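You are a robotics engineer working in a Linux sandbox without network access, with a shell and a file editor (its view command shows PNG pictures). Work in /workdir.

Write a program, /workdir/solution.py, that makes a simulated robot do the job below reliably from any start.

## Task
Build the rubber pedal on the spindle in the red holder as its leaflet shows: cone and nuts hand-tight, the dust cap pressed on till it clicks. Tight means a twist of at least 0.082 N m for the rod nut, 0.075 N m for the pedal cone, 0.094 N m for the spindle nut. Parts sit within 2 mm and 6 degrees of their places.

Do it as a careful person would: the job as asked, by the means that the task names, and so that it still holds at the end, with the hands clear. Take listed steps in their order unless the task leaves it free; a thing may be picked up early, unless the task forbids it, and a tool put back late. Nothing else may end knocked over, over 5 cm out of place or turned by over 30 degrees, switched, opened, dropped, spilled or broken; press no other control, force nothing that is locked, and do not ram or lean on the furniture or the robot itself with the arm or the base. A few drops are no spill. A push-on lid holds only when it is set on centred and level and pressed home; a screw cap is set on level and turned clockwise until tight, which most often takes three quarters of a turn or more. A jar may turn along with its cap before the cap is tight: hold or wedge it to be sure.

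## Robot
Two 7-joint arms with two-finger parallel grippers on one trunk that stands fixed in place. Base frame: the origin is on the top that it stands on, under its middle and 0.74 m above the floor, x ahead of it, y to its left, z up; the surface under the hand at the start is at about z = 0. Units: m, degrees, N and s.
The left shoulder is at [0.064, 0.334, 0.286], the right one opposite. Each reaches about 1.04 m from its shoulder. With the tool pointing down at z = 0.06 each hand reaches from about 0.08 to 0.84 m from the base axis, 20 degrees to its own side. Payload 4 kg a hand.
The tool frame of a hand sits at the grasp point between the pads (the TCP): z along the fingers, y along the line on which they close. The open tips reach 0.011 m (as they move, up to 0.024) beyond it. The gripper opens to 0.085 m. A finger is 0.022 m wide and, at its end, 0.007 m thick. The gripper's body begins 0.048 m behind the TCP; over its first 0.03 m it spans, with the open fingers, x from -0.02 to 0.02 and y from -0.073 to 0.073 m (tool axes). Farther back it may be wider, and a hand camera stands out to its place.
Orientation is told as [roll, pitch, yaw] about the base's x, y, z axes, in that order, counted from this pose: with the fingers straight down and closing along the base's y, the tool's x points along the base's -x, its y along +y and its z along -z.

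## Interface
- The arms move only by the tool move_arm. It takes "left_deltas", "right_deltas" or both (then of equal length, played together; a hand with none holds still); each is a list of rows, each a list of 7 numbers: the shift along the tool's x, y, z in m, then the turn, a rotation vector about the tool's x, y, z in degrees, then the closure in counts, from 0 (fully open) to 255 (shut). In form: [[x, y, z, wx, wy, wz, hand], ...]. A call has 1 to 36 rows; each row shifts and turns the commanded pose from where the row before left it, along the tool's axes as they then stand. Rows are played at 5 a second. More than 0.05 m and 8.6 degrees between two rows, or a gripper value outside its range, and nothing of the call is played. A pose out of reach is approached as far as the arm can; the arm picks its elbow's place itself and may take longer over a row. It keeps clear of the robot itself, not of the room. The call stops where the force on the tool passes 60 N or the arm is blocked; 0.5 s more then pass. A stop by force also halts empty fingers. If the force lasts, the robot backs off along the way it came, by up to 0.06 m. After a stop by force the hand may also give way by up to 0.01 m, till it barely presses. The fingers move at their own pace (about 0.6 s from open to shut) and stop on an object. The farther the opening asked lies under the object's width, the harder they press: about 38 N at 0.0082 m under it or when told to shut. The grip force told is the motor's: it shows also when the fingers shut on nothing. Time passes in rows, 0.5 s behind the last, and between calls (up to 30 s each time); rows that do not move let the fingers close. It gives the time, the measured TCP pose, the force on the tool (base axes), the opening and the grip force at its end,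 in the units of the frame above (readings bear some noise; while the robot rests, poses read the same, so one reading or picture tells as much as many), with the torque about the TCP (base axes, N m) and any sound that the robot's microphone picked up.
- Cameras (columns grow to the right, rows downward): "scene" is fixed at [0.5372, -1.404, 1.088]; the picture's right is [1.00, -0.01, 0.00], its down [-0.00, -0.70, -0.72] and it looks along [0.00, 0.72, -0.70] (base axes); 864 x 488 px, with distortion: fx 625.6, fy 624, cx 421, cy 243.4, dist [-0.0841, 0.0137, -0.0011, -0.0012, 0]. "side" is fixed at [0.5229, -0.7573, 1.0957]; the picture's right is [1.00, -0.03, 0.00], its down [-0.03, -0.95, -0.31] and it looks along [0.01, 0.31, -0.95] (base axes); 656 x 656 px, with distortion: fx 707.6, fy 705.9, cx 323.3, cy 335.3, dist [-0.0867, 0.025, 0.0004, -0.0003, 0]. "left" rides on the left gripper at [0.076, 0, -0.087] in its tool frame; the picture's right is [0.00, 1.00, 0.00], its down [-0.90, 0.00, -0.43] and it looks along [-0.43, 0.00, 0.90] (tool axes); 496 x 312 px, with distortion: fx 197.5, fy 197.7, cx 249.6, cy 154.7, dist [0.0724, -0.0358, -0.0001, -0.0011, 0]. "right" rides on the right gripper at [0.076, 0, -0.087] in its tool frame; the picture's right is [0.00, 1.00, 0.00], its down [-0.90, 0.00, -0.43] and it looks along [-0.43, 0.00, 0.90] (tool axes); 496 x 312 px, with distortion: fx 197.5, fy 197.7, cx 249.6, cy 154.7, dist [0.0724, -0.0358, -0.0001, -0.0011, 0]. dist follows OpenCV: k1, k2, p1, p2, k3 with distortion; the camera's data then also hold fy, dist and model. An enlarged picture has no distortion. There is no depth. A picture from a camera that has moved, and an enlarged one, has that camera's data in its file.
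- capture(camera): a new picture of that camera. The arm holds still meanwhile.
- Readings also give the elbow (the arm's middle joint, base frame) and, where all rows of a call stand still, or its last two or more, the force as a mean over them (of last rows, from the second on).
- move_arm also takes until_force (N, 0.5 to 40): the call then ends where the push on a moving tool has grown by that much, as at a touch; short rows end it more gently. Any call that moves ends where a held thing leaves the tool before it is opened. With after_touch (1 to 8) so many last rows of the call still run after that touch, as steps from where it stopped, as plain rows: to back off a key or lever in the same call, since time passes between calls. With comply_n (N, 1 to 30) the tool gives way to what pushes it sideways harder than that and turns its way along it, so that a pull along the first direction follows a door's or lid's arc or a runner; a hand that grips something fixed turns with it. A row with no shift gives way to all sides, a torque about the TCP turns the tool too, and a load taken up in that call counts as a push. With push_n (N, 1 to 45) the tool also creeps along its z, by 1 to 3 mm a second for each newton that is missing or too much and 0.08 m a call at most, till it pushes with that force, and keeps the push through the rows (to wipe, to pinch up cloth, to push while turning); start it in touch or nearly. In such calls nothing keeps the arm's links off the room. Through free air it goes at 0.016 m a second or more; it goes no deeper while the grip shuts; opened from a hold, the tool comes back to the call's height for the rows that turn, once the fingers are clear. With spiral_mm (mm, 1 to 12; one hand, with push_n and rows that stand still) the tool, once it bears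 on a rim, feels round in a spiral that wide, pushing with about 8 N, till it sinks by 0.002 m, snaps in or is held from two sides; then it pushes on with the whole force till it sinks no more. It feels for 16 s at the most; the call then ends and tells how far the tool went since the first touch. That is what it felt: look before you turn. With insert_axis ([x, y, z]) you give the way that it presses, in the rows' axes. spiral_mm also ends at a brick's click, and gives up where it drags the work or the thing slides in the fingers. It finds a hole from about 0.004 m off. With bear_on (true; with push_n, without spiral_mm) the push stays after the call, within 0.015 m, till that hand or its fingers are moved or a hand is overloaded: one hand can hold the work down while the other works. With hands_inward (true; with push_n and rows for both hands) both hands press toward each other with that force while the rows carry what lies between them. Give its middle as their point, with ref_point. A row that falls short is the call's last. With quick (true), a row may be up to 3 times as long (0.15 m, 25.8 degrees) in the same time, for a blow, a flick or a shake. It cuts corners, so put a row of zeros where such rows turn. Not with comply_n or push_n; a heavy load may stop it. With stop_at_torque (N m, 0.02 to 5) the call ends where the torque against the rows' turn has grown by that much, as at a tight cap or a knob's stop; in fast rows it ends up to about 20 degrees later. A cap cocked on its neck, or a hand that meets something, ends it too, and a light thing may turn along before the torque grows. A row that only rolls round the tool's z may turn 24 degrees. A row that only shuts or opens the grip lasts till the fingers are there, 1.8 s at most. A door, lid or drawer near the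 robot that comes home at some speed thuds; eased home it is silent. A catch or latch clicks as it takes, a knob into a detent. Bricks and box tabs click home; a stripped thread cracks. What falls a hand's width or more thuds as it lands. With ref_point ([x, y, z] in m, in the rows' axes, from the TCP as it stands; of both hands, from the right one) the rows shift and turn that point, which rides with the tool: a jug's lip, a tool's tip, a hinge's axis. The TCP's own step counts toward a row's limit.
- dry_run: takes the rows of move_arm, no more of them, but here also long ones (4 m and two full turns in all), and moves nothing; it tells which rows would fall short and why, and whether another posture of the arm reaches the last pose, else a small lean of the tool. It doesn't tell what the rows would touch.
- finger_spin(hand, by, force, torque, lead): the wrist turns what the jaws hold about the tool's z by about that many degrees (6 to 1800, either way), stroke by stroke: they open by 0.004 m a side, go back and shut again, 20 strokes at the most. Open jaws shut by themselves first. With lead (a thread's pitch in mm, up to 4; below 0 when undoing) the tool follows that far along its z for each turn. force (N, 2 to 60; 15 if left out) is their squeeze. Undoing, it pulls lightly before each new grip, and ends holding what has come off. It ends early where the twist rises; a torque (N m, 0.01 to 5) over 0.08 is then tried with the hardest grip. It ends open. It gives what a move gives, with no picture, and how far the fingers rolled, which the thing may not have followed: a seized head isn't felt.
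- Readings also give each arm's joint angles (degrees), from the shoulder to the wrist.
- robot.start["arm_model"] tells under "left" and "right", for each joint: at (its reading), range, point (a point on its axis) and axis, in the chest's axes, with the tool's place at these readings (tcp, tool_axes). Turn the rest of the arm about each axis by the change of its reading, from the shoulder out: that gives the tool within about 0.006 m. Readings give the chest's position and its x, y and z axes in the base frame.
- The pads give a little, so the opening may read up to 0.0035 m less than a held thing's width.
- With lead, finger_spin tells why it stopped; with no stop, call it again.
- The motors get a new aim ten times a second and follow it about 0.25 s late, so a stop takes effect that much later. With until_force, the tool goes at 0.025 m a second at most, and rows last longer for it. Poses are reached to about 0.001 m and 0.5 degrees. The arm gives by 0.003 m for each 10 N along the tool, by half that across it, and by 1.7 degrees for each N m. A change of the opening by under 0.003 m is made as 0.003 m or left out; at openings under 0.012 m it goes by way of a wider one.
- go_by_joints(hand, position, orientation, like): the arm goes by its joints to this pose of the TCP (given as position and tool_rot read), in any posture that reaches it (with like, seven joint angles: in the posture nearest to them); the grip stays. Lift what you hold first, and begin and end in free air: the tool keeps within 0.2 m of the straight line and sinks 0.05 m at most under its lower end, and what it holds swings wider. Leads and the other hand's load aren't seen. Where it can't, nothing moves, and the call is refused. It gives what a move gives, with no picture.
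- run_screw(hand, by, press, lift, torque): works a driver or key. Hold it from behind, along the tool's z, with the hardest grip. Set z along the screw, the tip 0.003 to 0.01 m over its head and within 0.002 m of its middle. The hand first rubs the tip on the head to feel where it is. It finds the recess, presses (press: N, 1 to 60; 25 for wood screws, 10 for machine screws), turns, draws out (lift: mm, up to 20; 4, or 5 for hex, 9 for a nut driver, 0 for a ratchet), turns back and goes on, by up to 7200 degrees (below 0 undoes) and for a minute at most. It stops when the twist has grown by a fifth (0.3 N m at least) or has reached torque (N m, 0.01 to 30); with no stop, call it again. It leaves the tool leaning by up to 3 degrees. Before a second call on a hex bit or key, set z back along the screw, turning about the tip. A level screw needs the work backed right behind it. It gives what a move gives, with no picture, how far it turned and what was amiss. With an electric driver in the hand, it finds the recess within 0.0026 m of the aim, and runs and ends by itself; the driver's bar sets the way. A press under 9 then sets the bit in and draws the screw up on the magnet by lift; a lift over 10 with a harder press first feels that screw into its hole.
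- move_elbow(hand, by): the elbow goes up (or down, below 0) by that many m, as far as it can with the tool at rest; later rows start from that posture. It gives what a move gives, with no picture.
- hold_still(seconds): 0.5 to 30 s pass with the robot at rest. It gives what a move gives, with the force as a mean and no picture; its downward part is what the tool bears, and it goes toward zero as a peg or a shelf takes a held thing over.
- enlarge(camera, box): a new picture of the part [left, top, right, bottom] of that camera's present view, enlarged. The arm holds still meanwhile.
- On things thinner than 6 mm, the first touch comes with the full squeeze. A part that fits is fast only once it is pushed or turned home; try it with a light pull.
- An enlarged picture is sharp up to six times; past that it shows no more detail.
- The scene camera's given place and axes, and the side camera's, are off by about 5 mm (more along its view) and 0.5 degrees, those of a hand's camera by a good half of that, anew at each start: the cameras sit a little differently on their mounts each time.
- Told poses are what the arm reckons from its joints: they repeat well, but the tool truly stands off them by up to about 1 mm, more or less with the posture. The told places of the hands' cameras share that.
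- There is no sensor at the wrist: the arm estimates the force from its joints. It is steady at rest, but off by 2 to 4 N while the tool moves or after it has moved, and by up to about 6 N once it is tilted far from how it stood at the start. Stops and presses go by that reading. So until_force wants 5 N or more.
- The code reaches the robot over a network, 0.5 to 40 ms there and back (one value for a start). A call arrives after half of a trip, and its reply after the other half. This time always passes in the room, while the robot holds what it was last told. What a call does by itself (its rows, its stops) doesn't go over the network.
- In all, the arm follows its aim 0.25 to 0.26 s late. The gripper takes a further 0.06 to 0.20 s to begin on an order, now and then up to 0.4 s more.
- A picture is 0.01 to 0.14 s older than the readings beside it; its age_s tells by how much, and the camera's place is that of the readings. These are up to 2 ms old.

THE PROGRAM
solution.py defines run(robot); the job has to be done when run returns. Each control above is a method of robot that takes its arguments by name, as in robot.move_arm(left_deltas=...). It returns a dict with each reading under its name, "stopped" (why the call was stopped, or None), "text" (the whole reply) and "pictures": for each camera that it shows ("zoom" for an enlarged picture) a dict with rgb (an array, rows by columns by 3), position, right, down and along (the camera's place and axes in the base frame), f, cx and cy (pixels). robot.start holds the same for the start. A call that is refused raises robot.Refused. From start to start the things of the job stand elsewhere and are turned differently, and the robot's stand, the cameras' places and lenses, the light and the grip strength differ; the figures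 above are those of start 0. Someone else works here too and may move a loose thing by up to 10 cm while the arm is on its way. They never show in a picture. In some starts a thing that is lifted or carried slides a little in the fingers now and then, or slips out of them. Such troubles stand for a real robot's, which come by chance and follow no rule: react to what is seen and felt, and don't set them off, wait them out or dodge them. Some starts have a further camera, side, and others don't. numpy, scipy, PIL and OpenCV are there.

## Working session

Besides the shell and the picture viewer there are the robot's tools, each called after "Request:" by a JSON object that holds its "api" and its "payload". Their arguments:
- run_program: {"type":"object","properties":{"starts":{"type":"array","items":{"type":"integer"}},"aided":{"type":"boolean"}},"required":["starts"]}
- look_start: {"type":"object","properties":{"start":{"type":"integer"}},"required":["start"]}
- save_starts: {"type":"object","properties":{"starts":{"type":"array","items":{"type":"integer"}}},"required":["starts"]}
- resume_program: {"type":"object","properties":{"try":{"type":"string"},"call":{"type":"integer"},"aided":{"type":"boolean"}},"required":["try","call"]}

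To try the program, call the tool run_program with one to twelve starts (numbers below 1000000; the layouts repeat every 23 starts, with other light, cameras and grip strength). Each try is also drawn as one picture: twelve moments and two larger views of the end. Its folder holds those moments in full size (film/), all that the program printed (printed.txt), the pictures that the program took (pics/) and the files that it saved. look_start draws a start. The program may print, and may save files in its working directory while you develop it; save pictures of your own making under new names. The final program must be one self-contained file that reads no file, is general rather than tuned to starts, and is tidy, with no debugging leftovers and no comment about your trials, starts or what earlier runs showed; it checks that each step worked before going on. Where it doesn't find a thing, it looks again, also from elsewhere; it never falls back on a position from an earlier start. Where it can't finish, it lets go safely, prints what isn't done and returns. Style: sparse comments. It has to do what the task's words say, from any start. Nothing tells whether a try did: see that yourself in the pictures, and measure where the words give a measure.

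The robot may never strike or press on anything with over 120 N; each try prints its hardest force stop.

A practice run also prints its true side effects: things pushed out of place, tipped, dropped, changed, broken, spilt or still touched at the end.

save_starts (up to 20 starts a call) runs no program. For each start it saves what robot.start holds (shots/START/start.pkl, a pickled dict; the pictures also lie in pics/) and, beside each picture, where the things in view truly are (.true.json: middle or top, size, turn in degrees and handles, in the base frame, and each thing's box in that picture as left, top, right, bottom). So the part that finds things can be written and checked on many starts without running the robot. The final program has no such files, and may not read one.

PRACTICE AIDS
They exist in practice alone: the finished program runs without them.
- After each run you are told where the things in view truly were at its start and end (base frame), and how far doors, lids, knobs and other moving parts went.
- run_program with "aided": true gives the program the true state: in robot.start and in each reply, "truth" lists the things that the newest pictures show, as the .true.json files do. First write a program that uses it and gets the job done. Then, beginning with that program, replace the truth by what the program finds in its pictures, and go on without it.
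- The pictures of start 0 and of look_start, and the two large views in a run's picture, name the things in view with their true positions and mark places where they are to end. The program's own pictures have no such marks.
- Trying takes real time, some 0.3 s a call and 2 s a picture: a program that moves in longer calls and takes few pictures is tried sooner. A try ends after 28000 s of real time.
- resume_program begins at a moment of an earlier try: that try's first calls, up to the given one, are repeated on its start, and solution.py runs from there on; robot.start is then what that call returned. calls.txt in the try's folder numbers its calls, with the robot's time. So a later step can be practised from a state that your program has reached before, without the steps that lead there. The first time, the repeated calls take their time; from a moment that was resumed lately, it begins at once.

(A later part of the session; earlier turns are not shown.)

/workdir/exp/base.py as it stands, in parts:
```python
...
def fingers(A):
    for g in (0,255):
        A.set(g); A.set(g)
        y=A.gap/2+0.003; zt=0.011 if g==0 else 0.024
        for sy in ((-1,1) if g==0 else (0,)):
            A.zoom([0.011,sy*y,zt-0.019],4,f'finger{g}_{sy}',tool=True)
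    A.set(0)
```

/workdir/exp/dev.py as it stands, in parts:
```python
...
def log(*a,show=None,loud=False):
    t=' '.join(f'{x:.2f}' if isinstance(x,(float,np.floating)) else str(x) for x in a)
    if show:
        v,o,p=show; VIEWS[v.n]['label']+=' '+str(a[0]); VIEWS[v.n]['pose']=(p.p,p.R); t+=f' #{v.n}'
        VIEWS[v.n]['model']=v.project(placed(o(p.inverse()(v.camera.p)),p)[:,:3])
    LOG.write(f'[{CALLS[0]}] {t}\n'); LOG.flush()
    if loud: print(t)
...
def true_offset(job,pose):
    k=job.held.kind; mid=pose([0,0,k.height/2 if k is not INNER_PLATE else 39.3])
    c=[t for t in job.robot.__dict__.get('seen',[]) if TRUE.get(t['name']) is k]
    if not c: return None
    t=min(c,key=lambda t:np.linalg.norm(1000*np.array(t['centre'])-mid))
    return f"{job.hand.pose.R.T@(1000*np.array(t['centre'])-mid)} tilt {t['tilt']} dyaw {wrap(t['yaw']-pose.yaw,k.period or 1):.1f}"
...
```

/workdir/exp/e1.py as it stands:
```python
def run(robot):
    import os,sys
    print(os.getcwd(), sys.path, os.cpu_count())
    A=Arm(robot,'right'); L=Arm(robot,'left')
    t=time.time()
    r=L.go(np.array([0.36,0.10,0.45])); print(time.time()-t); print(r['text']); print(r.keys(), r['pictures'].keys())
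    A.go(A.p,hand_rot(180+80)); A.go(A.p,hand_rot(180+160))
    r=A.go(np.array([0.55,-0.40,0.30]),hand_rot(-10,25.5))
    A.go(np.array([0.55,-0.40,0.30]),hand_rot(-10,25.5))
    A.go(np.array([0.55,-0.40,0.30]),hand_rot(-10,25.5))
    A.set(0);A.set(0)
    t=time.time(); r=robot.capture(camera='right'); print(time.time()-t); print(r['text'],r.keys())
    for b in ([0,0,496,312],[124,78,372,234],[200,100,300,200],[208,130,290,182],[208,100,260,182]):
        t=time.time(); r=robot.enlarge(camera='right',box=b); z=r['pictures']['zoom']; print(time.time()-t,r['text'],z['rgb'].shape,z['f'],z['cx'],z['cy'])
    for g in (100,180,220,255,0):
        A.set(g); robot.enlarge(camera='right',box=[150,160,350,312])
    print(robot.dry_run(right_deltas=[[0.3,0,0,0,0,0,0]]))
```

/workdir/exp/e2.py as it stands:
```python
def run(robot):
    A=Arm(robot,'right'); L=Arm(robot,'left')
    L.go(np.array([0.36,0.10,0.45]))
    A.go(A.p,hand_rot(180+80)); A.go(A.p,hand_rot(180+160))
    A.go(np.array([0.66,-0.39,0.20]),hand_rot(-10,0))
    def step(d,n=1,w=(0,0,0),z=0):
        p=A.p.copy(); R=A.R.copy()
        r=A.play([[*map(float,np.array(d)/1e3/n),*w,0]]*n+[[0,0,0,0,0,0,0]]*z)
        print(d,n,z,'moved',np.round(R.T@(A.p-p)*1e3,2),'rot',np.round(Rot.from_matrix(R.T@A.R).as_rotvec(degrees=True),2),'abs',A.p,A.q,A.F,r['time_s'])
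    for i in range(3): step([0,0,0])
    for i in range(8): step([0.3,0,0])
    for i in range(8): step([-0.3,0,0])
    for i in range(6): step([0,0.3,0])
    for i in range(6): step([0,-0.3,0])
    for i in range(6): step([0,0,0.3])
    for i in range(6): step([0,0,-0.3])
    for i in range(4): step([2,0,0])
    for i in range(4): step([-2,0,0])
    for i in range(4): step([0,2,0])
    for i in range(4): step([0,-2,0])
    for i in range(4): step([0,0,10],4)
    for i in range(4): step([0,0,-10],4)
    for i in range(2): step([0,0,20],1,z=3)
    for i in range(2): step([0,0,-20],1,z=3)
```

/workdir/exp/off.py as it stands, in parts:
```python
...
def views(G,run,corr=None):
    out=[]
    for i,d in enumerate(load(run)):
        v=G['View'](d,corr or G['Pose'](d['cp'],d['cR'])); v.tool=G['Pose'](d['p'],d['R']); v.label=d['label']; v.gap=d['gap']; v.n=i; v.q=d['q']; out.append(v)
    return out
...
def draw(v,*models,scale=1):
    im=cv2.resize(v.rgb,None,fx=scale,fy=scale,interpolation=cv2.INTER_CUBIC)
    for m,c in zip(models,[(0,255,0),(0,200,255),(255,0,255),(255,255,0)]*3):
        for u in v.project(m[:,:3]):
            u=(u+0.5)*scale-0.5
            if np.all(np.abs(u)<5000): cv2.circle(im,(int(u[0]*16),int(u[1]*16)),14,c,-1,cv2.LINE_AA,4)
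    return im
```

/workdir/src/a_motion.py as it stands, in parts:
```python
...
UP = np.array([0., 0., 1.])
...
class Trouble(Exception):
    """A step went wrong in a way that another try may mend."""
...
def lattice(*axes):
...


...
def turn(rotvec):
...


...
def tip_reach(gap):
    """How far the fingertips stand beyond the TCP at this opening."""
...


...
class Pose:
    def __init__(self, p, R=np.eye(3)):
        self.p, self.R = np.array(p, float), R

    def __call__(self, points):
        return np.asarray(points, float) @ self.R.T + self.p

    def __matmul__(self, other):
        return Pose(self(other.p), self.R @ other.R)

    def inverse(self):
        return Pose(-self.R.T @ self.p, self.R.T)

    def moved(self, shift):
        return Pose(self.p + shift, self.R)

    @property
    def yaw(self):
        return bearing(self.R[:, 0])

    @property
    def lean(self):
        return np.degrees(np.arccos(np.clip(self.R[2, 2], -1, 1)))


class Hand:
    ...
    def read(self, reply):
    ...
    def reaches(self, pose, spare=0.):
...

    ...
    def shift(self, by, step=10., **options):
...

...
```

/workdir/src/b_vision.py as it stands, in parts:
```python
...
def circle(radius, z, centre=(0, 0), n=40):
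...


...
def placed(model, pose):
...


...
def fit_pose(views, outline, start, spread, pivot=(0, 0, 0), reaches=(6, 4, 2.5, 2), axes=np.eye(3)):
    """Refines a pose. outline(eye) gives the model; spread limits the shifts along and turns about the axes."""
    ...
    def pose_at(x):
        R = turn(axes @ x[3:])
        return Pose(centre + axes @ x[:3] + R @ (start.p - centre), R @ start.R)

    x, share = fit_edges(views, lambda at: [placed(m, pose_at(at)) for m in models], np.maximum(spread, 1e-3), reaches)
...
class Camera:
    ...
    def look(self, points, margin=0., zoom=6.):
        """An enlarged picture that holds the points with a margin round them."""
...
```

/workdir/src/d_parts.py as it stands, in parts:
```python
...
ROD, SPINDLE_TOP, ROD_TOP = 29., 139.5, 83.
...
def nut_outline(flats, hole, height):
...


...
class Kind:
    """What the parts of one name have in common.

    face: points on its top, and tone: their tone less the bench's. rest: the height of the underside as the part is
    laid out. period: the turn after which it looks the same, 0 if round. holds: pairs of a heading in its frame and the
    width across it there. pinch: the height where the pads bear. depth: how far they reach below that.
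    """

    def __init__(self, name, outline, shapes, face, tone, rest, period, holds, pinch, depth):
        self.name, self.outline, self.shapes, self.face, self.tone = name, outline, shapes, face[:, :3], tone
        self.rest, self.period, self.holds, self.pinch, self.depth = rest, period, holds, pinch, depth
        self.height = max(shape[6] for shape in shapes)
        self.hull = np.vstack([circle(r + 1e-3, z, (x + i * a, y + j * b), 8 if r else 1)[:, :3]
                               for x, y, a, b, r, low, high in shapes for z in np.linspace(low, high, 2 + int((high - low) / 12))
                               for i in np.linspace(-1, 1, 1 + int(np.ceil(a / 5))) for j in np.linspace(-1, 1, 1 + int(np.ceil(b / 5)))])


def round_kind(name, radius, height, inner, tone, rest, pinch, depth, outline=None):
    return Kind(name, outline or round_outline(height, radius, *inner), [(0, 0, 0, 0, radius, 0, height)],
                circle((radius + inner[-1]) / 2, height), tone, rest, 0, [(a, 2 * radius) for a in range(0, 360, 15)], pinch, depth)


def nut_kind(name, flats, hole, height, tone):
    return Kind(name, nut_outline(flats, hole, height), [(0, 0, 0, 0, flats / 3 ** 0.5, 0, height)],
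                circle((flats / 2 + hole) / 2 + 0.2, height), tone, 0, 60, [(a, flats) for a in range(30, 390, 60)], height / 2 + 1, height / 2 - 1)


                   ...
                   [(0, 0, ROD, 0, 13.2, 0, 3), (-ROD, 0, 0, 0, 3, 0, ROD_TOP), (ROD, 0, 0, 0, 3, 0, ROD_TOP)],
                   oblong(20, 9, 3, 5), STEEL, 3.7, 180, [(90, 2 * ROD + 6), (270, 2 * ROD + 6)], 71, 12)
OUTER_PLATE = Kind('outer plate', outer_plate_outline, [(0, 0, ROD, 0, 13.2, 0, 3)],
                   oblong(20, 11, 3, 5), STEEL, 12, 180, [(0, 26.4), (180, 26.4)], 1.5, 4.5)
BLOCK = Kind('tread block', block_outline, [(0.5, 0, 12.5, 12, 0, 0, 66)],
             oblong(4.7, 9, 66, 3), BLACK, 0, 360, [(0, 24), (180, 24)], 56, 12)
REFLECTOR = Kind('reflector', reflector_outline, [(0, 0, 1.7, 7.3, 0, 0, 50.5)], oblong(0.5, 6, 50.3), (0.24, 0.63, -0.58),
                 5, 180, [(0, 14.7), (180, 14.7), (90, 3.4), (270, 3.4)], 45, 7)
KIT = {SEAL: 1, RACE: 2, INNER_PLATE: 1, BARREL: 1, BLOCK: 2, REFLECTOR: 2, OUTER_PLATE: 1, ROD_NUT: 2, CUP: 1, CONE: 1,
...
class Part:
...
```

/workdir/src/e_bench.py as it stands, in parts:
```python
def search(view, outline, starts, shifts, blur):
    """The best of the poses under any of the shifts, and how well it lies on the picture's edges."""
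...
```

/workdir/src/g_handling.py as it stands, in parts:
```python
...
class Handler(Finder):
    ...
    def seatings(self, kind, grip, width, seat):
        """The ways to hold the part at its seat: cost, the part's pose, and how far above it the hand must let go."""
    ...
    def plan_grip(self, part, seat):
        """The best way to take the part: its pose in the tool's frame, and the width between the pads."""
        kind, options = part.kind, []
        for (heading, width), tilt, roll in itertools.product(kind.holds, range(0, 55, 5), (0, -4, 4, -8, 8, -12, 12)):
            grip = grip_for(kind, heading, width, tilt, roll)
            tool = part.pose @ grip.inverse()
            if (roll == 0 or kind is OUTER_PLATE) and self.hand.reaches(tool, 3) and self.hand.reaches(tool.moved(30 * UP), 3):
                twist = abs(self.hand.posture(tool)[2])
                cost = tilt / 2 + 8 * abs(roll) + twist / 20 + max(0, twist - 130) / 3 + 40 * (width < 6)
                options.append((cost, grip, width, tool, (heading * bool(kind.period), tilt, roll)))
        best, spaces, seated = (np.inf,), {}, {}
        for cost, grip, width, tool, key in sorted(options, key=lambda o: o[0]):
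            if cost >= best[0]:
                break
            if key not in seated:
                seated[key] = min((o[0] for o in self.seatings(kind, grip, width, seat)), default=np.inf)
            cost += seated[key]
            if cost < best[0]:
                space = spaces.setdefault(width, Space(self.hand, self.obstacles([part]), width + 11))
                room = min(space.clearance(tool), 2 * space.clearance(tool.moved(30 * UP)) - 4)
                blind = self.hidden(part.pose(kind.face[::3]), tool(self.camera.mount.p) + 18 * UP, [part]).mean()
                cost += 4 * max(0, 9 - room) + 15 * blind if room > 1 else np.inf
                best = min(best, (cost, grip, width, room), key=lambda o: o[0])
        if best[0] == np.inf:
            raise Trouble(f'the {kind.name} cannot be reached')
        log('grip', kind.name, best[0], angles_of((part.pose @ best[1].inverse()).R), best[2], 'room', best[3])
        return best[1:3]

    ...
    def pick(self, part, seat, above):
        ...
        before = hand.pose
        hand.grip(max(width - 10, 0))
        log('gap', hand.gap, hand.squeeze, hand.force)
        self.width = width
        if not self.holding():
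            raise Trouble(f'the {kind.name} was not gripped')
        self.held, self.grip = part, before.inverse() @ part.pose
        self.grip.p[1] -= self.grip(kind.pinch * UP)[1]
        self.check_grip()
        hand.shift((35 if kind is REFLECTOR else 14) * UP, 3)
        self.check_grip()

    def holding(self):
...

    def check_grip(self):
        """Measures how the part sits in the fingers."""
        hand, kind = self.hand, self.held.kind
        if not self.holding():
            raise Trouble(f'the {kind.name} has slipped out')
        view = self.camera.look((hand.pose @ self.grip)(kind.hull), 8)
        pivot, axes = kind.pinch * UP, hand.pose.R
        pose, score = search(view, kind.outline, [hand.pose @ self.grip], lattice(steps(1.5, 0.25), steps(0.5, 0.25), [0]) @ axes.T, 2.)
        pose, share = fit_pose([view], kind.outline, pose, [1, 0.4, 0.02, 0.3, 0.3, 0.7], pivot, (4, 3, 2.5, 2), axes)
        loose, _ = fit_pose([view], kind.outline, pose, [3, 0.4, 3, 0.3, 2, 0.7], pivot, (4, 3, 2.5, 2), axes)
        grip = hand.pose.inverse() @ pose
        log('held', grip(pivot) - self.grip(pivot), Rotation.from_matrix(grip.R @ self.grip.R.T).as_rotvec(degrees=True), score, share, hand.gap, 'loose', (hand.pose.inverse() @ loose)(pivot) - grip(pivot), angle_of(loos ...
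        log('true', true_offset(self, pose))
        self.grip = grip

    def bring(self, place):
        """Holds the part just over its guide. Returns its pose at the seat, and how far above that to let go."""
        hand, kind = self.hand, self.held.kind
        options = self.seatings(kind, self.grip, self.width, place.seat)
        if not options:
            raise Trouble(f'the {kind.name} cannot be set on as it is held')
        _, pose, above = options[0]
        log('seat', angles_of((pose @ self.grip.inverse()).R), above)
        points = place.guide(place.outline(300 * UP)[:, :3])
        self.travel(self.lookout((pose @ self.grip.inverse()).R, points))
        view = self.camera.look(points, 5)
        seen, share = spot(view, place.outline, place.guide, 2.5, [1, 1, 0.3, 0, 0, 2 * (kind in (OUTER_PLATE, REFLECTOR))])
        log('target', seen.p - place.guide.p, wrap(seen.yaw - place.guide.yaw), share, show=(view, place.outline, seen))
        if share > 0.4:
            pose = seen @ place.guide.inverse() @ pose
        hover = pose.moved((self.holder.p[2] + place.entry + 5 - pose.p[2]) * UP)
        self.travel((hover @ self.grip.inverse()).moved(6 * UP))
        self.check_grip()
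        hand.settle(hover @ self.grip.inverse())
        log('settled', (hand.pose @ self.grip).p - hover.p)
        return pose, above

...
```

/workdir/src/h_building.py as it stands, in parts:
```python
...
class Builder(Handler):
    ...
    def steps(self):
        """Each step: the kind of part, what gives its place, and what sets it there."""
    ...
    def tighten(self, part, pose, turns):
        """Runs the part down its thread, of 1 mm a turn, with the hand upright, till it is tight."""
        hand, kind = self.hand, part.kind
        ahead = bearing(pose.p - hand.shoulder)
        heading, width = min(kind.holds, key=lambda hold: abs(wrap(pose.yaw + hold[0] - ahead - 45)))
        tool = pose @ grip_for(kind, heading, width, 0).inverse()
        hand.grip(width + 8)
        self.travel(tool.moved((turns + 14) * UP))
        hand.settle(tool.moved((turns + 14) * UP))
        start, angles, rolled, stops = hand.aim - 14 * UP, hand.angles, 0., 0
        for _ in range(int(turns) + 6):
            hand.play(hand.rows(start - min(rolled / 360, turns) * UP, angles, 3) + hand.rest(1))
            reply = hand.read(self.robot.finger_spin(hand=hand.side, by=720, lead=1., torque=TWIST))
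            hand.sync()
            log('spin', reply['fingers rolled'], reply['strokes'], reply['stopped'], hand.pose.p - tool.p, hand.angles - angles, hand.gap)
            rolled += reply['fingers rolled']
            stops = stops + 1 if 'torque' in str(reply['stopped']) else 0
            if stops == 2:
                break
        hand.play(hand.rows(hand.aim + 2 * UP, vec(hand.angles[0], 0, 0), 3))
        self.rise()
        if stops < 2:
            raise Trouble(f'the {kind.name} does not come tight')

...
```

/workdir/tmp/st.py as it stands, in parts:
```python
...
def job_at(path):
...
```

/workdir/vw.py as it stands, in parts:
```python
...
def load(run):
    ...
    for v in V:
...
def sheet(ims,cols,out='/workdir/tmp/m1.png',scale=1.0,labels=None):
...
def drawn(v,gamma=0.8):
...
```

View /workdir/tmp/m1.png

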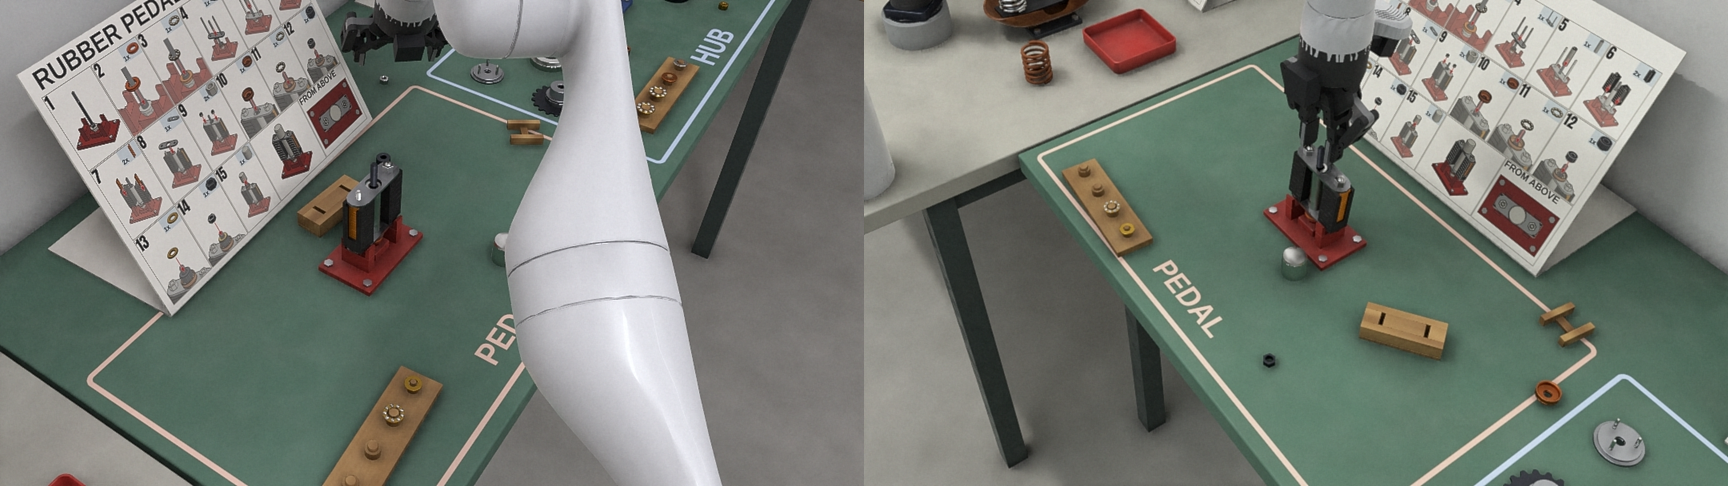

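```bash
cd /workdir && ./py - <<'E'
from tmp.sub import sub
sub('src/d_parts.py',"""    laid out. period: the turn after which it looks the same, 0 if round. holds: pairs of a heading in its frame and the
    width across it there. pinch: the height where the pads bear. depth: how far they reach below that.""",
"""    laid out. period: the turn after which it looks the same, 0 if round. holds: each a heading in its frame, the width
    across it there, and how awkward that is. pinch: the height where the pads bear. depth: how far they reach below that.""")
sub('src/d_parts.py',"[(a, 2 * radius) for a in range(0, 360, 15)]","[(a, 2 * radius, 0) for a in range(0, 360, 15)]")
sub('src/d_parts.py',"""    return Kind(name, nut_outline(flats, hole, height), [(0, 0, 0, 0, flats / 3 ** 0.5, 0, height)],
                circle((flats / 2 + hole) / 2 + 0.2, height), tone, 0, 60, [(a, flats) for a in range(30, 390, 60)], height / 2 + 1, height / 2 - 1)""",
"""    holds = [(a, flats, 0) if a % 60 == 30 else (a, 1.13 * flats, 30) for a in range(0, 360, 15)]
    return Kind(name, nut_outline(flats, hole, height), [(0, 0, 0, 0, flats / 3 ** 0.5, 0, height)],
                circle((flats / 2 + hole) / 2 + 0.2, height), tone, 0, 60, holds, height / 2 + 1, height / 2 - 1)""")
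sub('src/d_parts.py',"[(90, 2 * ROD + 6), (270, 2 * ROD + 6)]","[(90, 64, 0), (270, 64, 0)]")
sub('src/d_parts.py',"[(0, 26.4), (180, 26.4)]","[(0, 26.4, 0), (180, 26.4, 0)]")
sub('src/d_parts.py',"[(0, 24), (180, 24)]","[(0, 24, 0), (180, 24, 0)]")
sub('src/d_parts.py',"[(0, 14.7), (180, 14.7), (90, 3.4), (270, 3.4)]","[(0, 14.7, 0), (180, 14.7, 0), (90, 3.4, 40), (270, 3.4, 40)]")
sub('src/g_handling.py',"for (heading, width), tilt, roll in itertools.product(kind.holds, range(0, 55, 5), (0, -4, 4, -8, 8, -12, 12)):","rolls = steps(12 * (kind is OUTER_PLATE), 4)\n        for (heading, width, awkward), tilt, roll in itertools.product(kind.holds, range(0, 70, 5), rolls):")
sub('src/g_handling.py',"if (roll == 0 or kind is OUTER_PLATE) and self.hand.reaches(tool, 3)","if self.hand.reaches(tool, 3)")
sub('src/g_handling.py',"+ 40 * (width < 6)","+ awkward")
sub('src/h_building.py',"heading, width = min(kind.holds, key=lambda hold: abs(","heading, width, _ = min(kind.holds, key=lambda hold: 9 * hold[2] + abs(")
E
cat > tmp/t33.py <<'E'
# plan all grips of a layout offline, from the state after the survey
from tmp.st import *
import sys
def plan_all(path):
    j=job_at(path); out=[]; L=[]
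    G['log']=lambda *a,**k:L.append(a)
    for i,(kind,place,action) in enumerate(j.steps()):
        pl=place(); part=min((p for p in j.parts if p.kind is kind and not p.fitted),key=lambda p:np.linalg.norm(p.pose.p-j.hand.shoulder))
        t=time.time()
        try:
            g,w=j.plan_grip(part,pl.seat); a=L[-1]; _,pose,above=j.seatings(kind,g,w,pl.seat)[0]
            if a[3][1]>31 or a[6]<3.5 or abs(a[3][2])>1 or a[2]>60: out.append(f'{kind.name}@{part.pose.p[:2].round()} c{a[2]:.0f} {a[3].round()} w{w:.0f} room {a[6]:.1f} above {above} {time.time()-t:.0f}s')
        except Trouble as e: out.append(f'!!! {e} {part.pose.p.round()} {part.pose.yaw:.0f}'); pose=pl.seat
        part.pose,part.fitted=pose,True
    return out
if __name__=='__main__':
  for f in sorted(glob.glob(sys.argv[1])): print(f.split('/')[1],*plan_all(f[5:]),sep='\n    ')
E
./py tmp/t33.py 'runs/026_start*/state_0.pkl'
```

```text
026_start1
    outer plate@[ 923. -481.] c54 [-54.  50.   0.] w26 room 6.4 above 0 0s
026_start11
    reflector@[ 820. -327.] c110 [16. 10. -0.] w3 room 20.9 above 30 0s
    reflector@[ 831. -375.] c109 [ 9. 10.  0.] w3 room 20.9 above 30 0s
    dust cap@[ 940. -468.] c23 [-15.  35.  -0.] w29 room 25.0 above 0 0s
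026_start3
026_start4
    rod nut@[ 997. -404.] c79 [24. 55.  0.] w13 room 15.1 above 0 0s
026_start5
026_start6
    outer plate@[ 902. -533.] c36 [-46.  35.  -0.] w26 room 6.7 above 0 0s
026_start7
    outer plate@[ 952. -418.] c125 [-53.  45.   8.] w26 room 4.5 above 0 0s
026_start8
    rod nut@[ 948. -593.] c40 [-33.  45.   0.] w12 room 25.0 above 0 0s
026_start9
    rod nut@[ 969. -435.] c37 [-24.  40.  -0.] w12 room 8.6 above 0 0s
```

```bash
cd /workdir && cat > tmp/t34.py <<'E'
from tmp.st import *
for s in (1,3,7):
    j=job_at(f'026_start{s}/state_0.pkl'); V=views(G,f'026_start{s}'); D={}
    for v in V:
        t=v.told@j.camera.told.inverse(); d=v.tool.inverse()@t
        D.setdefault(v.label.split()[-1] if v.label else '',[]).append(np.r_[d.p,Rotation.from_matrix(d.R).as_rotvec(degrees=True)])
    for k,a in D.items(): a=np.array(a); print(s,k,len(a),'mean',a.mean(0),'std',a.std(0))
E
./py tmp/t34.py; cat runs/026_start1/pics/005_zoom.json | head -c 600; grep -n "def brief\|enlarge" exp/e1.py exp/e2.py | head
```

```text
1  18 mean [ 0.42  0.14  0.52 -0.06  0.22 -0.02] std [0.21 0.44 0.14 0.1  0.09 0.04]
1 pano 7 mean [ 0.69  0.34  0.48 -0.08  0.27 -0.08] std [0.43 0.28 0.27 0.08 0.08 0.03]
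1 sight 19 mean [ 0.76  0.3   0.55 -0.12  0.28 -0.04] std [0.18 0.2  0.16 0.05 0.05 0.03]
1 hover 18 mean [ 0.74  0.04  0.51 -0.04  0.29 -0.02] std [0.14 0.34 0.19 0.07 0.05 0.04]
1 held 53 mean [ 0.71  0.13  0.6  -0.06  0.29 -0.03] std [0.25 0.25 0.15 0.07 0.04 0.04]
1 target 17 mean [ 0.75  0.21  0.6  -0.06  0.29 -0.03] std [0.22 0.29 0.16 0.08 0.04 0.03]
1 inspect 17 mean [ 0.83  0.29  0.55 -0.1   0.3  -0.04] std [0.17 0.12 0.14 0.03 0.03 0.03]
1 inspect2 17 mean [ 0.66 -0.19  0.5   0.05  0.29 -0.05] std [0.15 0.16 0.18 0.03 0.03 0.03]
1 block 2 mean [ 0.56  0.49  0.54 -0.12  0.29 -0.06] std [0.11 0.13 0.13 0.01 0.05 0.01]
3  18 mean [ 0.14 -0.06 -0.26 -0.05  0.07 -0.02] std [0.25 0.19 0.12 0.05 0.06 0.03]
3 pano 7 mean [ 0.26 -0.28 -0.21 -0.08  0.06 -0.05] std [0.15 0.12 0.15 0.05 0.04 0.02]
3 sight 19 mean [ 0.34 -0.19 -0.2  -0.08  0.07 -0.03] std [0.18 0.16 0.12 0.03 0.03 0.03]
3 hover 18 mean [ 0.27 -0.14 -0.23 -0.06  0.05 -0.02] std [0.22 0.21 0.15 0.04 0.04 0.03]
3 held 51 mean [ 0.25 -0.13 -0.21 -0.06  0.07 -0.03] std [0.2  0.16 0.14 0.04 0.04 0.03]
3 target 17 mean [ 0.24 -0.16 -0.21 -0.08  0.08 -0.02] std [0.29 0.16 0.14 0.03 0.03 0.02]
3 inspect 17 mean [ 0.38 -0.15 -0.19 -0.08  0.07 -0.02] std [0.15 0.11 0.16 0.03 0.03 0.03]
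3 inspect2 17 mean [ 0.13 -0.21 -0.13 -0.03  0.12 -0.02] std [0.14 0.17 0.17 0.02 0.03 0.03]
3 cap 2 mean [ 0.28 -0.03 -0.15 -0.12  0.1  -0.03] std [0.05 0.12 0.54 0.01 0.06 0.02]
7  18 mean [ 0.02  0.23  0.25 -0.02 -0.1   0.04] std [0.29 0.29 0.16 0.06 0.05 0.04]
7 pano 7 mean [ 0.02  0.57  0.31 -0.03 -0.13  0.04] std [0.38 0.19 0.26 0.04 0.06 0.06]
7 sight 16 mean [ 0.08  0.48  0.21 -0.07 -0.11  0.06] std [0.21 0.19 0.18 0.03 0.03 0.04]
7 hover 12 mean [-0.01  0.44  0.08 -0.02 -0.11  0.04] std [0.38 0.23 0.19 0.07 0.04 0.03]
7 held 35 mean [-0.01  0.4   0.2  -0.04 -0.11  0.05] std [0.34 0.18 0.14 0.06 0.04 0.03]
7 target 11 mean [ 0.16  0.43  0.25 -0.06 -0.09  0.03] std [0.22 0.17 0.18 0.04 0.03 0.03]
7 inspect 10 mean [ 0.17  0.71  0.16 -0.06 -0.13  0.04] std [0.11 0.16 0.12 0.02 0.03 0.03]
7 inspect2 10 mean [ 0.36  0.34  0.29 -0.08 -0.05  0.03] std [0.13 0.25 0.05 0.03 0.02 0.03]
7 nut 15 mean [-0.07  0.56  0.24 -0.03 -0.11  0.05] std [0.31 0.3  0.17 0.03 0.05 0.04]
{"position": [0.5531, -0.4223, 0.4802], "right": [-0.172, -0.9851, 0.0011], "down": [-0.9693, 0.1695, 0.1784], "along": [-0.176, 0.0297, -0.984], "f": 890.7, "cx": 489.8, "cy": 499.4, "age_s": 0.023}exp/e1.py:14:        t=time.time(); r=robot.enlarge(camera='right',box=b); z=r['pictures']['zoom']; print(time.time()-t,r['text'],z['rgb'].shape,z['f'],z['cx'],z['cy'])
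exp/e1.py:16:        A.set(g); robot.enlarge(camera='right',box=[150,160,350,312])
```

```bash
cd /workdir && cat exp/e13.py; cut -c1-260 runs/020_start0/printed.txt | head -50; grep -h -i "spin\|torque" runs/019_start0/printed.txt runs/019_start0/log.txt 2>/dev/null | cut -c1-330 | head -12
```

```text
def yaws(job):
    c=job.robot.start['pictures']['scene']
    d=np.c_[c['right'],c['down'],c['along']].T@(job.holder.p+[0,0,120]-1000*np.array(c['position']))
    u=d[:2]/d[2]*c['f']+[c['cx'],c['cy']]; h=50/d[2]*c['f']
    o=job.robot.enlarge(camera='scene',box=[float(x) for x in (u[0]-h,u[1]-h,u[0]+h,u[1]+h)])
    return [(t['name'],t['yaw']) for t in o['truth'] if t['name'] in ('pedal cone','spindle nut','brass washer','rod nut','outer plate') and t['centre'][2]>0.1]
def run(robot):
    robot=Counted(robot); job=restore(Handler,robot,'016_start0/state_nut_on.pkl'); hand=job.hand
    try:
        hand.wait(); hand.sync(); h=hand.angles[0]; hand.grip(22); log(yaws(job))
        for tq in (0.05,0.05,0.07,0.08,0.1,0.1,0.12,0.12,0.15,0.15,0.18,0.2,0.25,0.3):
            o=hand.read(robot.finger_spin(hand='right',by=180,lead=1.0,torque=tq)); hand.sync()
            log('spin',tq,o['fingers rolled'],o['strokes'],bool(o['stopped']),hand.angles-[h,0,0],o.get('heard'),yaws(job))
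            hand.play(hand.rows(hand.aim,vec(h,0,0),10)+hand.rest(1))
        hand.shift(50*UP)
    except Trouble as e: log('TROUBLE',e,loud=True)
    finally: dump()
[613] [('outer plate', -45.0), ('brass washer', -29.0), ('rod nut', 78.0), ('pedal cone', -125.0), ('spindle nut', -46.0)]
[616] spin 0.12 88.00 3 True [-51.5  -0.1   0. ] None [('outer plate', -45.0), ('brass washer', -30.0), ('rod nut', 78.0), ('pedal cone', -125.0), ('spindle nut', -156.0)]
[620] spin 0.12 37.00 2 True [-15.3  -0.    0. ] None [('outer plate', -45.0), ('brass washer', -30.0), ('rod nut', 78.0), ('pedal cone', -125.0), ('spindle nut', -158.0)]
[624] spin 0.12 18.00 2 True [-21.1  -0.   -0.1] None [('outer plate', -45.0), ('brass washer', -35.0), ('rod nut', 78.0), ('pedal cone', -130.0), ('spindle nut', 174.0)]
[628] spin 0.12 2.00 2 True [-5.4 -0.   0. ] None [('outer plate', -45.0), ('brass washer', -35.0), ('rod nut', 78.0), ('pedal cone', -130.0), ('spindle nut', -170.0)]
[632] spin 0.15 2.00 2 True [-7.  -0.1 -0. ] None [('outer plate', -45.0), ('brass washer', -34.0), ('rod nut', 78.0), ('pedal cone', -130.0), ('spindle nut', -172.0)]
[636] spin 0.15 2.00 2 True [-7.8 -0.2  0.1] None [('outer plate', -45.0), ('brass washer', -34.0), ('rod nut', 78.0), ('pedal cone', -130.0), ('spindle nut', -173.0)]
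[640] spin 0.18 2.00 2 True [-13.5  -0.2   0.1] None [('outer plate', -45.0), ('brass washer', -34.0), ('rod nut', 78.0), ('pedal cone', -130.0), ('spindle nut', -178.0)]
[644] spin 0.20 11.00 2 True [-16.6  -0.1   0.2] None [('outer plate', -45.0), ('brass washer', -34.0), ('rod nut', 78.0), ('pedal cone', -130.0), ('spindle nut', 179.0)]
[648] spin 0.25 55.00 2 True [-29.   -0.    0.1] None [('outer plate', -45.0), ('brass washer', -33.0), ('rod nut', 78.0), ('pedal cone', -129.0), ('spindle nut', 166.0)]
[652] spin 0.30 73.00 2 True [-46.6  -0.2   0.4] None [('outer plate', -45.0), ('brass washer', -34.0), ('rod nut', 78.0), ('pedal cone', -130.0), ('spindle nut', 150.0)]
[656] spin 0.35 120.00 2 False [-120.2   -0.     0.1] None [('outer plate', -45.0), ('brass washer', -34.0), ('rod nut', 78.0), ('pedal cone', -130.0), ('spindle nut', 140.0)]
```

```bash
cd /workdir && grep -h "] inspect " runs/026_start*/log.txt | sed 's/\[[0-9]*\] inspect //' | python3 -c "
import sys,re,numpy as np,collections
D=collections.defaultdict(list)
for l in sys.stdin:
    n=l.split(' [')[0]; D[n].append([float(x) for x in re.findall(r'-?\d+\.\d*',l)])
for n,a in D.items():
    a=np.array(a); print(f'{n:13}',len(a),'xy max %.1f'%np.hypot(a[:,0],a[:,1]).max(),'z',np.sort(a[:,2])[[0,1,len(a)//2,-2,-1]],'share',np.sort(a[:,4])[[0,1,2,len(a)//2]])
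"; grep -A14 "STEP 3 " runs/026_start4/log.txt | grep held; grep -A14 "STEP 3 " runs/026_start6/log.txt | grep held; python3 - <<'E'
import sys; sys.path.insert(0,'/workdir')
from vw import *
A=load('026_start4'); B=load('026_start1'); C=load('026_start9'); D=load('026_start7')
ia=[i for i,v in enumerate(A) if v['label']=='3 barrel held']
L=[A[i] for i in ia]+[B[84],B[85],C[85],C[86],D[93],D[94]]
sheet([drawn(v) for v in L],3,labels=[v['label'] for v in L])
E
```

```text
dust seal     9 xy max 0.9 z [-1.11 -1.06 -0.37  0.11  0.16] share [0.56 0.58 0.6  0.81]
ball race     14 xy max 1.6 z [-2.09 -1.53 -0.37  1.5   2.27] share [0.48 0.57 0.64 0.68]
inner plate   8 xy max 0.6 z [-1.2  -0.83 -0.54 -0.35 -0.17] share [0.68 0.76 0.77 0.82]
barrel        8 xy max 0.9 z [-1.05 -0.18  0.27  0.48  0.51] share [0.62 0.63 0.66 0.67]
tread block   16 xy max 1.4 z [-1.5  -0.88  0.44  1.07  1.13] share [0.52 0.54 0.56 0.67]
reflector     16 xy max 2.2 z [-3.03 -1.43 -0.09  0.65  2.09] share [0.25 0.29 0.54 0.82]
outer plate   8 xy max 0.7 z [-0.11 -0.04  0.06  0.35 11.12] share [0.37 0.85 0.89 0.91]
rod nut       13 xy max 2.8 z [-1.43 -1.4  -0.55  0.25  3.54] share [0.64 0.66 0.68 0.71]
race cup      5 xy max 1.6 z [-0.4  -0.09  0.04  1.55  3.04] share [0.54 0.61 0.7  0.7 ]
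cone          5 xy max 0.4 z [-0.71 -0.63 -0.57 -0.51  0.58] share [0.66 0.67 0.68 0.68]
brass washer  5 xy max 0.7 z [-0.93 -0.84 -0.64 -0.38 -0.19] share [0.63 0.7  0.73 0.73]
spindle nut   5 xy max 0.3 z [-1.43 -0.98 -0.72 -0.61 -0.44] share [0.76 0.79 0.8  0.8 ]
dust cap      5 xy max 0.5 z [-0.04  0.02  0.22  1.58  1.6 ] share [0.92 0.95 0.99 0.99]
[189] held [-0.2  -0.11  0.  ] [0.01 0.06 0.  ] 0.77 0.78 16.70 loose [-0.26  0.    0.34] 0.12 #51
[191] held [-0.1  -0.25 -0.  ] [-0.01  0.01 -0.  ] 0.26 0.26 16.70 loose [ 1.04 -0.03 -1.16] 1.32 #52
[195] held [-0.83  0.17  0.  ] [-0.1   0.03  0.  ] 0.24 0.31 16.70 loose [ 0.43  0.08 -0.39] 0.44 #54
[220] held [-0.48  0.29  0.  ] [0.12 0.05 0.  ] 0.76 0.71 16.70 loose [-0.7  -0.02  0.84] 0.01 #58
[222] held [1.42 0.   0.  ] [-0.02 -0.02  0.  ] 0.20 0.30 16.70 loose [-0.18  0.01  0.39] 0.12 #59
[226] held [2.71 0.47 0.  ] [ 0.17  0.12 -0.  ] 0.31 0.36 16.70 loose [0.06 0.02 1.2 ] 0.46 #61
```

View /workdir/tmp/m1.png

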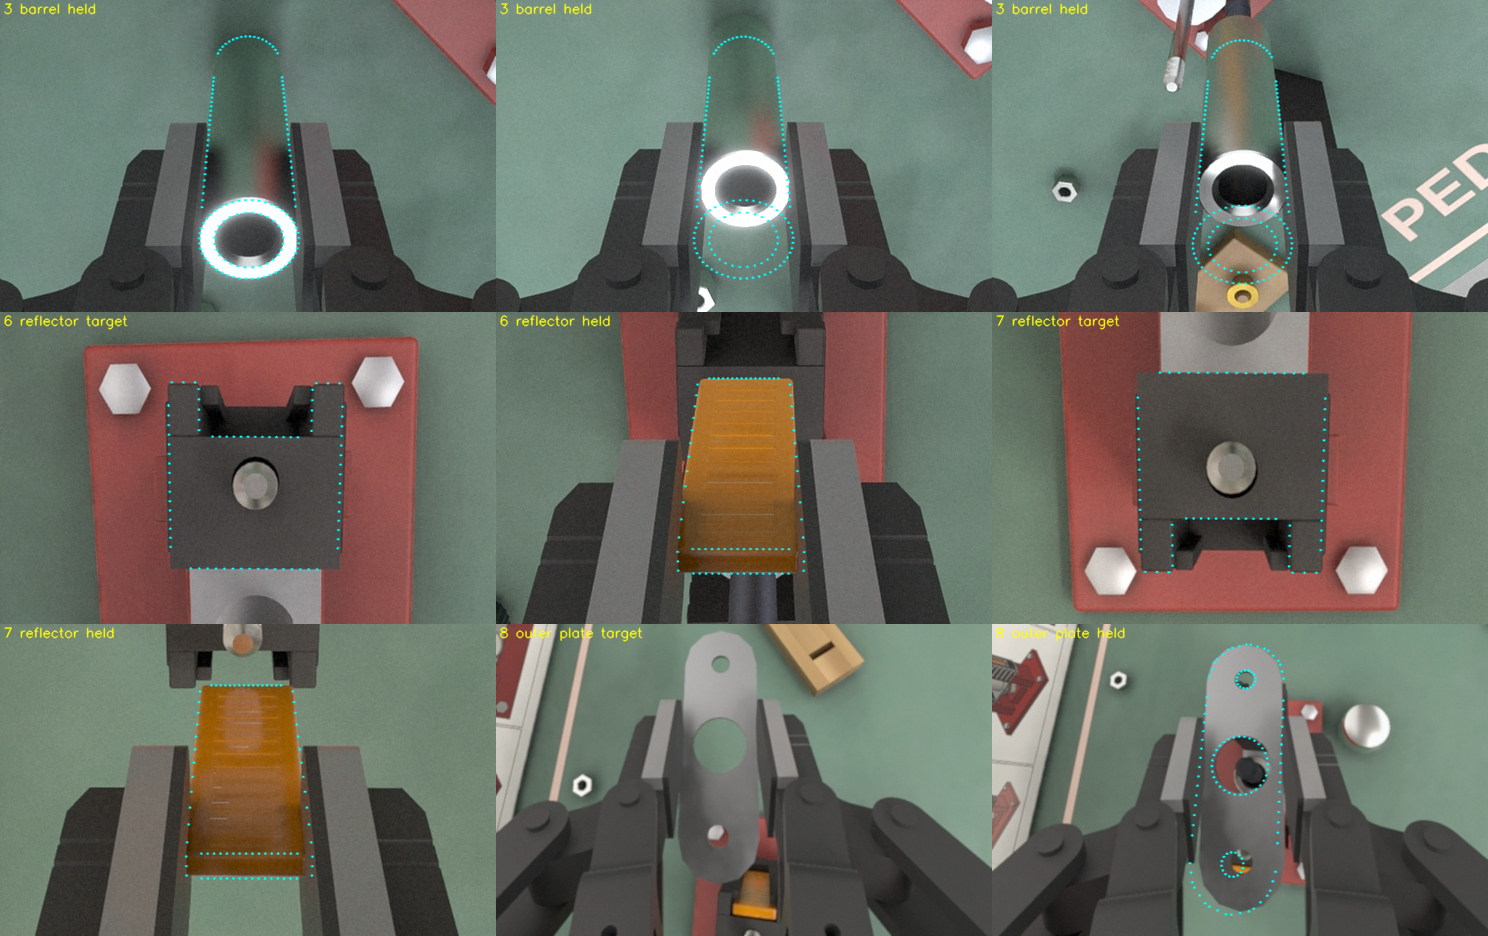

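```bash
cd /workdir && ./py - <<'E'
from tmp.sub import sub
s=open('src/g_handling.py').read()
a=s.index('    def check_grip(self):'); b=s.index('    def bring(self, place):')
s=s[:a]+'''    def check_grip(self, lifted=True):
        """Measures how the part sits in the fingers. Once lifted, it may have slid down or swung about the pads."""
        kind = self.held.kind
        if not self.holding():
            raise Trouble(f'the {kind.name} has slipped out')
        hull = (self.hand.pose @ self.grip)(kind.hull)
        view = self.camera.look(np.vstack([hull, hull - 8 * UP]), 6)
        tool, grip = view.told @ self.camera.told.inverse(), self.grip
        pose, pivot, axes = tool @ grip, kind.pinch * UP, tool.R

        def outline(eye):
            model = kind.outline(eye)
            x, y, z = np.abs(grip(model[:, :3]).T)
            return model[(y < self.hand.gap / 2 - 0.7) | (x > 12) | (z > tip_reach(self.hand.gap))]

        if lifted:
            drops = lattice([0], [0], np.arange(2, -kind.height + kind.pinch - kind.depth - 2, -0.5))
            for axis, half in ((axes[:, 1], 24), (UP, 6 * bool(kind.period))):
                starts = [pose.turned(angle * axis, pose(pivot)) for angle in steps(half, 2)]
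                moved, score = search(view, outline, starts, drops, 1.5)
                if score > search(view, outline, [pose], drops[2:7], 1.5)[1] + 0.1:
                    pose, _ = fit_pose([view], outline, moved, [1, 0.4, 1, 0.5, 2, 1], pivot, (4, 3, 2.5, 2), axes)
            spread = [0.3, 0.3, 1, 0.5, 0.5, 1]
        else:
            pose, _ = search(view, outline, [pose], lattice(steps(2, 0.25), steps(1, 0.25), [0]) @ axes.T, 2.)
            spread = [1, 0.6, 0.02, 0.5, 0.3, 1]
        pose, share = fit_pose([view], outline, pose, spread, pivot, (4, 3, 2.5, 2), axes)
        self.grip = tool.inverse() @ pose
        log('held', self.grip(pivot) - grip(pivot), Rotation.from_matrix(self.grip.R @ grip.R.T).as_rotvec(degrees=True), share, self.hand.gap, '| true', true_offset(self, pose), show=(view, outline, pose))

'''+s[b:]
open('src/g_handling.py','w').write(s)
sub('src/g_handling.py',"""        self.check_grip()
        hand.shift((35""","""        self.check_grip(lifted=False)
        hand.shift((35""")
sub('src/a_motion.py',"""    @property
    def yaw(self):""","""    def turned(self, rotvec, centre):
        return Pose(centre + turn(rotvec) @ (self.p - centre), turn(rotvec) @ self.R)

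    @property
    def yaw(self):""")
sub('src/b_vision.py',"""        R = turn(axes @ x[3:])
        return Pose(centre + axes @ x[:3] + R @ (start.p - centre), R @ start.R)
""","""        return start.turned(axes @ x[3:], centre).moved(axes @ x[:3])
""")
E
cat > tmp/t35.py <<'E'
from tmp.st import *
import sys,re
run=sys.argv[1]; show=[]; stats={}
for s in eval(sys.argv[2]):
    j=job_at(f'{run}_start{s}/state_0.pkl'); V=views(G,f'{run}_start{s}'); D=load(f'{run}_start{s}')
    d=[v.tool.inverse()@v.told for v in V[:25]]; j.camera.told=Pose(np.mean([x.p for x in d],0),Rotation.from_matrix([x.R for x in d]).mean().as_matrix())
    for v,d in zip(V,D):
        if v.label.endswith('hover'): first=True
        if not v.label.endswith('held'): continue
        k=G['KINDS'][v.label.split(' ',1)[1].rsplit(' ',1)[0]]; j.held=Part(k,Pose([0,0,0])); j.hand.pose=v.tool; j.hand.gap=j.width=v.gap; j.robot.seen=d['truth'] or []
        if first: j.grip=v.tool.inverse()@Pose(*d['pose'])
        j.camera.look=lambda *a,**kw:v; L=[]; G['log']=lambda *a,show=None:L.append((a,show)); t=time.time()
        j.check_grip(lifted=not first); a,sh=L[0]
        if not first: stats.setdefault(k.name,[]).append(np.r_[a[1],a[2],a[3],time.time()-t])
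        if (not first and (np.abs(a[1]).max()>1.0 or np.abs(a[2]).max()>1.5)) or a[3]<0.4:
            print(s,v.n,k.name,first,a[1],a[2],round(a[3],2),a[6]); show.append(draw(v,placed(sh[1](sh[2].inverse()(v.camera.p)),sh[2])))
        first=False
for k,a in stats.items(): a=np.array(a); print(f'{k:12}',len(a),'mad',1.48*np.median(np.abs(a[:,:6]),0),'share',np.sort(a[:,6])[[0,len(a)//2]],'t %.2f'%a[:,7].mean())
if show: sheet(show[:12],4,scale=0.8)
E
./py tmp/t35.py 026 "[1,3,4,5,6,7,8,9,11]"
```

```text
1 82 reflector True [-0.42  0.36 -0.  ] [0.   0.01 0.07] 0.36 [-0.08  0.26  0.14] tilt 1 dyaw 0.4
3 75 reflector True [-0.25  0.16  0.  ] [-0.02 -0.01  0.15] 0.39 [-0.13 -0.01 -0.81] tilt 0 dyaw -0.3
3 78 reflector False [-0.23  0.21  1.78] [-0.12  0.04 -0.14] 0.68 [ 0.22  0.17 -1.06] tilt 0 dyaw 0.6
3 116 race cup False [-0.02 -0.09  2.92] [ -0.02 -21.64  -0.03] 0.67 [ 0.33  0.73 -2.58] tilt 1 dyaw 0.2
4 52 barrel False [ 0.43 -0.2  13.39] [ 0.78  1.93 -0.11] 0.8 [-1.08 -0.71 -0.44] tilt 1 dyaw -0.2
4 54 barrel False [-0.27  0.1  -0.08] [-0.21 -1.89  0.01] 0.85 [ 0.03 -0.59 -0.88] tilt 1 dyaw -0.2
4 75 reflector True [-0.09  0.    0.  ] [ 0.07  0.01 -0.14] 0.38 [-1.12 -0.31  0.36] tilt 1 dyaw 0.0
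4 83 reflector True [-0.02  0.07  0.  ] [-0.04 -0.    0.1 ] 0.36 [-0.13 -0.55 -0.46] tilt 1 dyaw -0.2
6 59 barrel False [ 0.3  -0.09 11.16] [-0.13  1.21  0.02] 0.89 [-0.24 -0.7  -0.99] tilt 0 dyaw -0.2
6 89 reflector True [-0.11 -0.22 -0.  ] [ 0.02  0.   -0.14] 0.36 [ 0.7  -0.67 -1.13] tilt 1 dyaw -0.4
6 116 rod nut False [-0.22  0.15 -1.83] [ 0.01  2.63 -0.14] 0.77 [ 0.19 -0.33 -1.45] tilt 1 dyaw 0.1
6 130 race cup False [-0.08 -0.01  0.18] [  0.   -21.97   0.  ] 0.7 [ 0.29 -0.98  1.26] tilt 0 dyaw -0.3
7 36 ball race False [ 0.77 -0.06 -1.59] [-0.02  2.3  -0.04] 0.63 [-0.22  0.19  1.29] tilt 0 dyaw 0.2
7 83 reflector True [-0.12 -0.09  0.  ] [-0.06  0.01  0.24] 0.39 [ 0.17 -0.49 -0.22] tilt 1 dyaw 0.8
7 86 reflector False [-0.18  0.33  1.7 ] [-0.22 -0.25 -0.03] 0.74 [ 0.52 -0.59 -0.51] tilt 0 dyaw -0.4
7 94 outer plate False [-0.48  0.07  1.4 ] [ 2.68 -0.03 -1.92] 0.94 [ 0.38  0.34 -0.52] tilt 3 dyaw -0.5
7 114 rod nut False [ 0.16 -0.19 -1.3 ] [ -0.01 -22.2    0.05] 0.28 [-1.26 -0.46  2.45] tilt 4 dyaw 13.3
8 75 reflector True [ 0.04  0.2  -0.  ] [ 0.03  0.   -0.06] 0.26 [ 2.05  0.79 -0.74] tilt 0 dyaw -0.9
8 76 reflector False [ 0.   -0.04 -0.16] [ 0.03 -0.04  0.03] 0.38 [ 1.72 -0.05  0.09] tilt 0 dyaw -0.9
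8 78 reflector False [-0.41 -0.15  2.01] [-0.05  0.45  0.3 ] 0.75 [ 2.17  0.71 -2.51] tilt 0 dyaw -0.6
8 116 race cup False [ 0.26 -0.05  2.83] [ -0.03 -21.86  -0.03] 0.56 [ 0.2   0.62 -1.8 ] tilt 0 dyaw -0.1
9 84 reflector False [ 0.09  0.07 -2.06] [-0.08  0.42 -0.3 ] 0.7 [-2.01  0.51  3.2 ] tilt 1 dyaw 0.2
9 110 rod nut False [-4.19  0.03  4.72] [ 0.   -9.78  0.01] 0.55 [ 4.93  1.06 -4.52] tilt 0 dyaw -0.1
9 112 rod nut False [ 1.54 -0.03 -1.81] [-0.01 -6.78  0.07] 0.8 [ 3.63  0.46 -3.65] tilt 12 dyaw -2.4
11 76 reflector False [-0.4  -0.17  1.96] [ 0.06  6.15 -0.15] 0.68 [-0.36  0.49 -3.27] tilt 0 dyaw -0.2
11 78 reflector False [-0.24  0.01  0.85] [-0.13 -5.71 -0.09] 0.8 [ 2.01  0.15 -3.28] tilt 0 dyaw -0.8
11 84 reflector False [-1.32  0.01  4.74] [-0.15  2.   -0.16] 0.88 [ 3.51 -0.1  -5.24] tilt 0 dyaw -0.4
11 118 race cup False [ 0.01 -0.06  2.94] [  0.   -21.59   0.  ] 0.61 [ 1.28  0.57 -3.48] tilt 0 dyaw 0.4
dust seal    18 mad [0.07 0.03 0.1  0.01 0.04 0.03] share [0.49 0.71] t 0.02
ball race    28 mad [0.04 0.04 0.09 0.02 0.03 0.01] share [0.49 0.7 ] t 0.02
inner plate  18 mad [0.04 0.01 0.21 0.02 0.08 0.02] share [0.92 0.96] t 0.03
barrel       16 mad [0.18 0.06 0.12 0.08 0.24 0.  ] share [0.73 0.89] t 0.03
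tread block  34 mad [0.08 0.03 0.11 0.05 0.04 0.07] share [0.52 0.77] t 0.05
reflector    32 mad [0.04 0.08 0.08 0.13 0.26 0.19] share [0.38 0.71] t 0.03
outer plate  16 mad [0.23 0.03 0.35 0.01 0.05 0.04] share [0.76 0.95] t 0.02
rod nut      33 mad [0.04 0.05 0.14 0.04 0.04 0.07] share [0.28 0.59] t 0.03
race cup     10 mad [0.1  0.06 0.24 0.02 0.33 0.01] share [0.56 0.67] t 0.02
cone         10 mad [0.03 0.02 0.05 0.04 0.02 0.  ] share [0.45 0.52] t 0.02
brass washer 10 mad [0.03 0.03 0.06 0.12 0.09 0.  ] share [0.73 0.94] t 0.02
spindle nut  10 mad [0.05 0.03 0.07 0.01 0.05 0.02] share [0.5  0.59] t 0.03
dust cap     10 mad [0.04 0.01 0.04 0.03 0.05 0.  ] share [0.54 0.72] t 0.02
```

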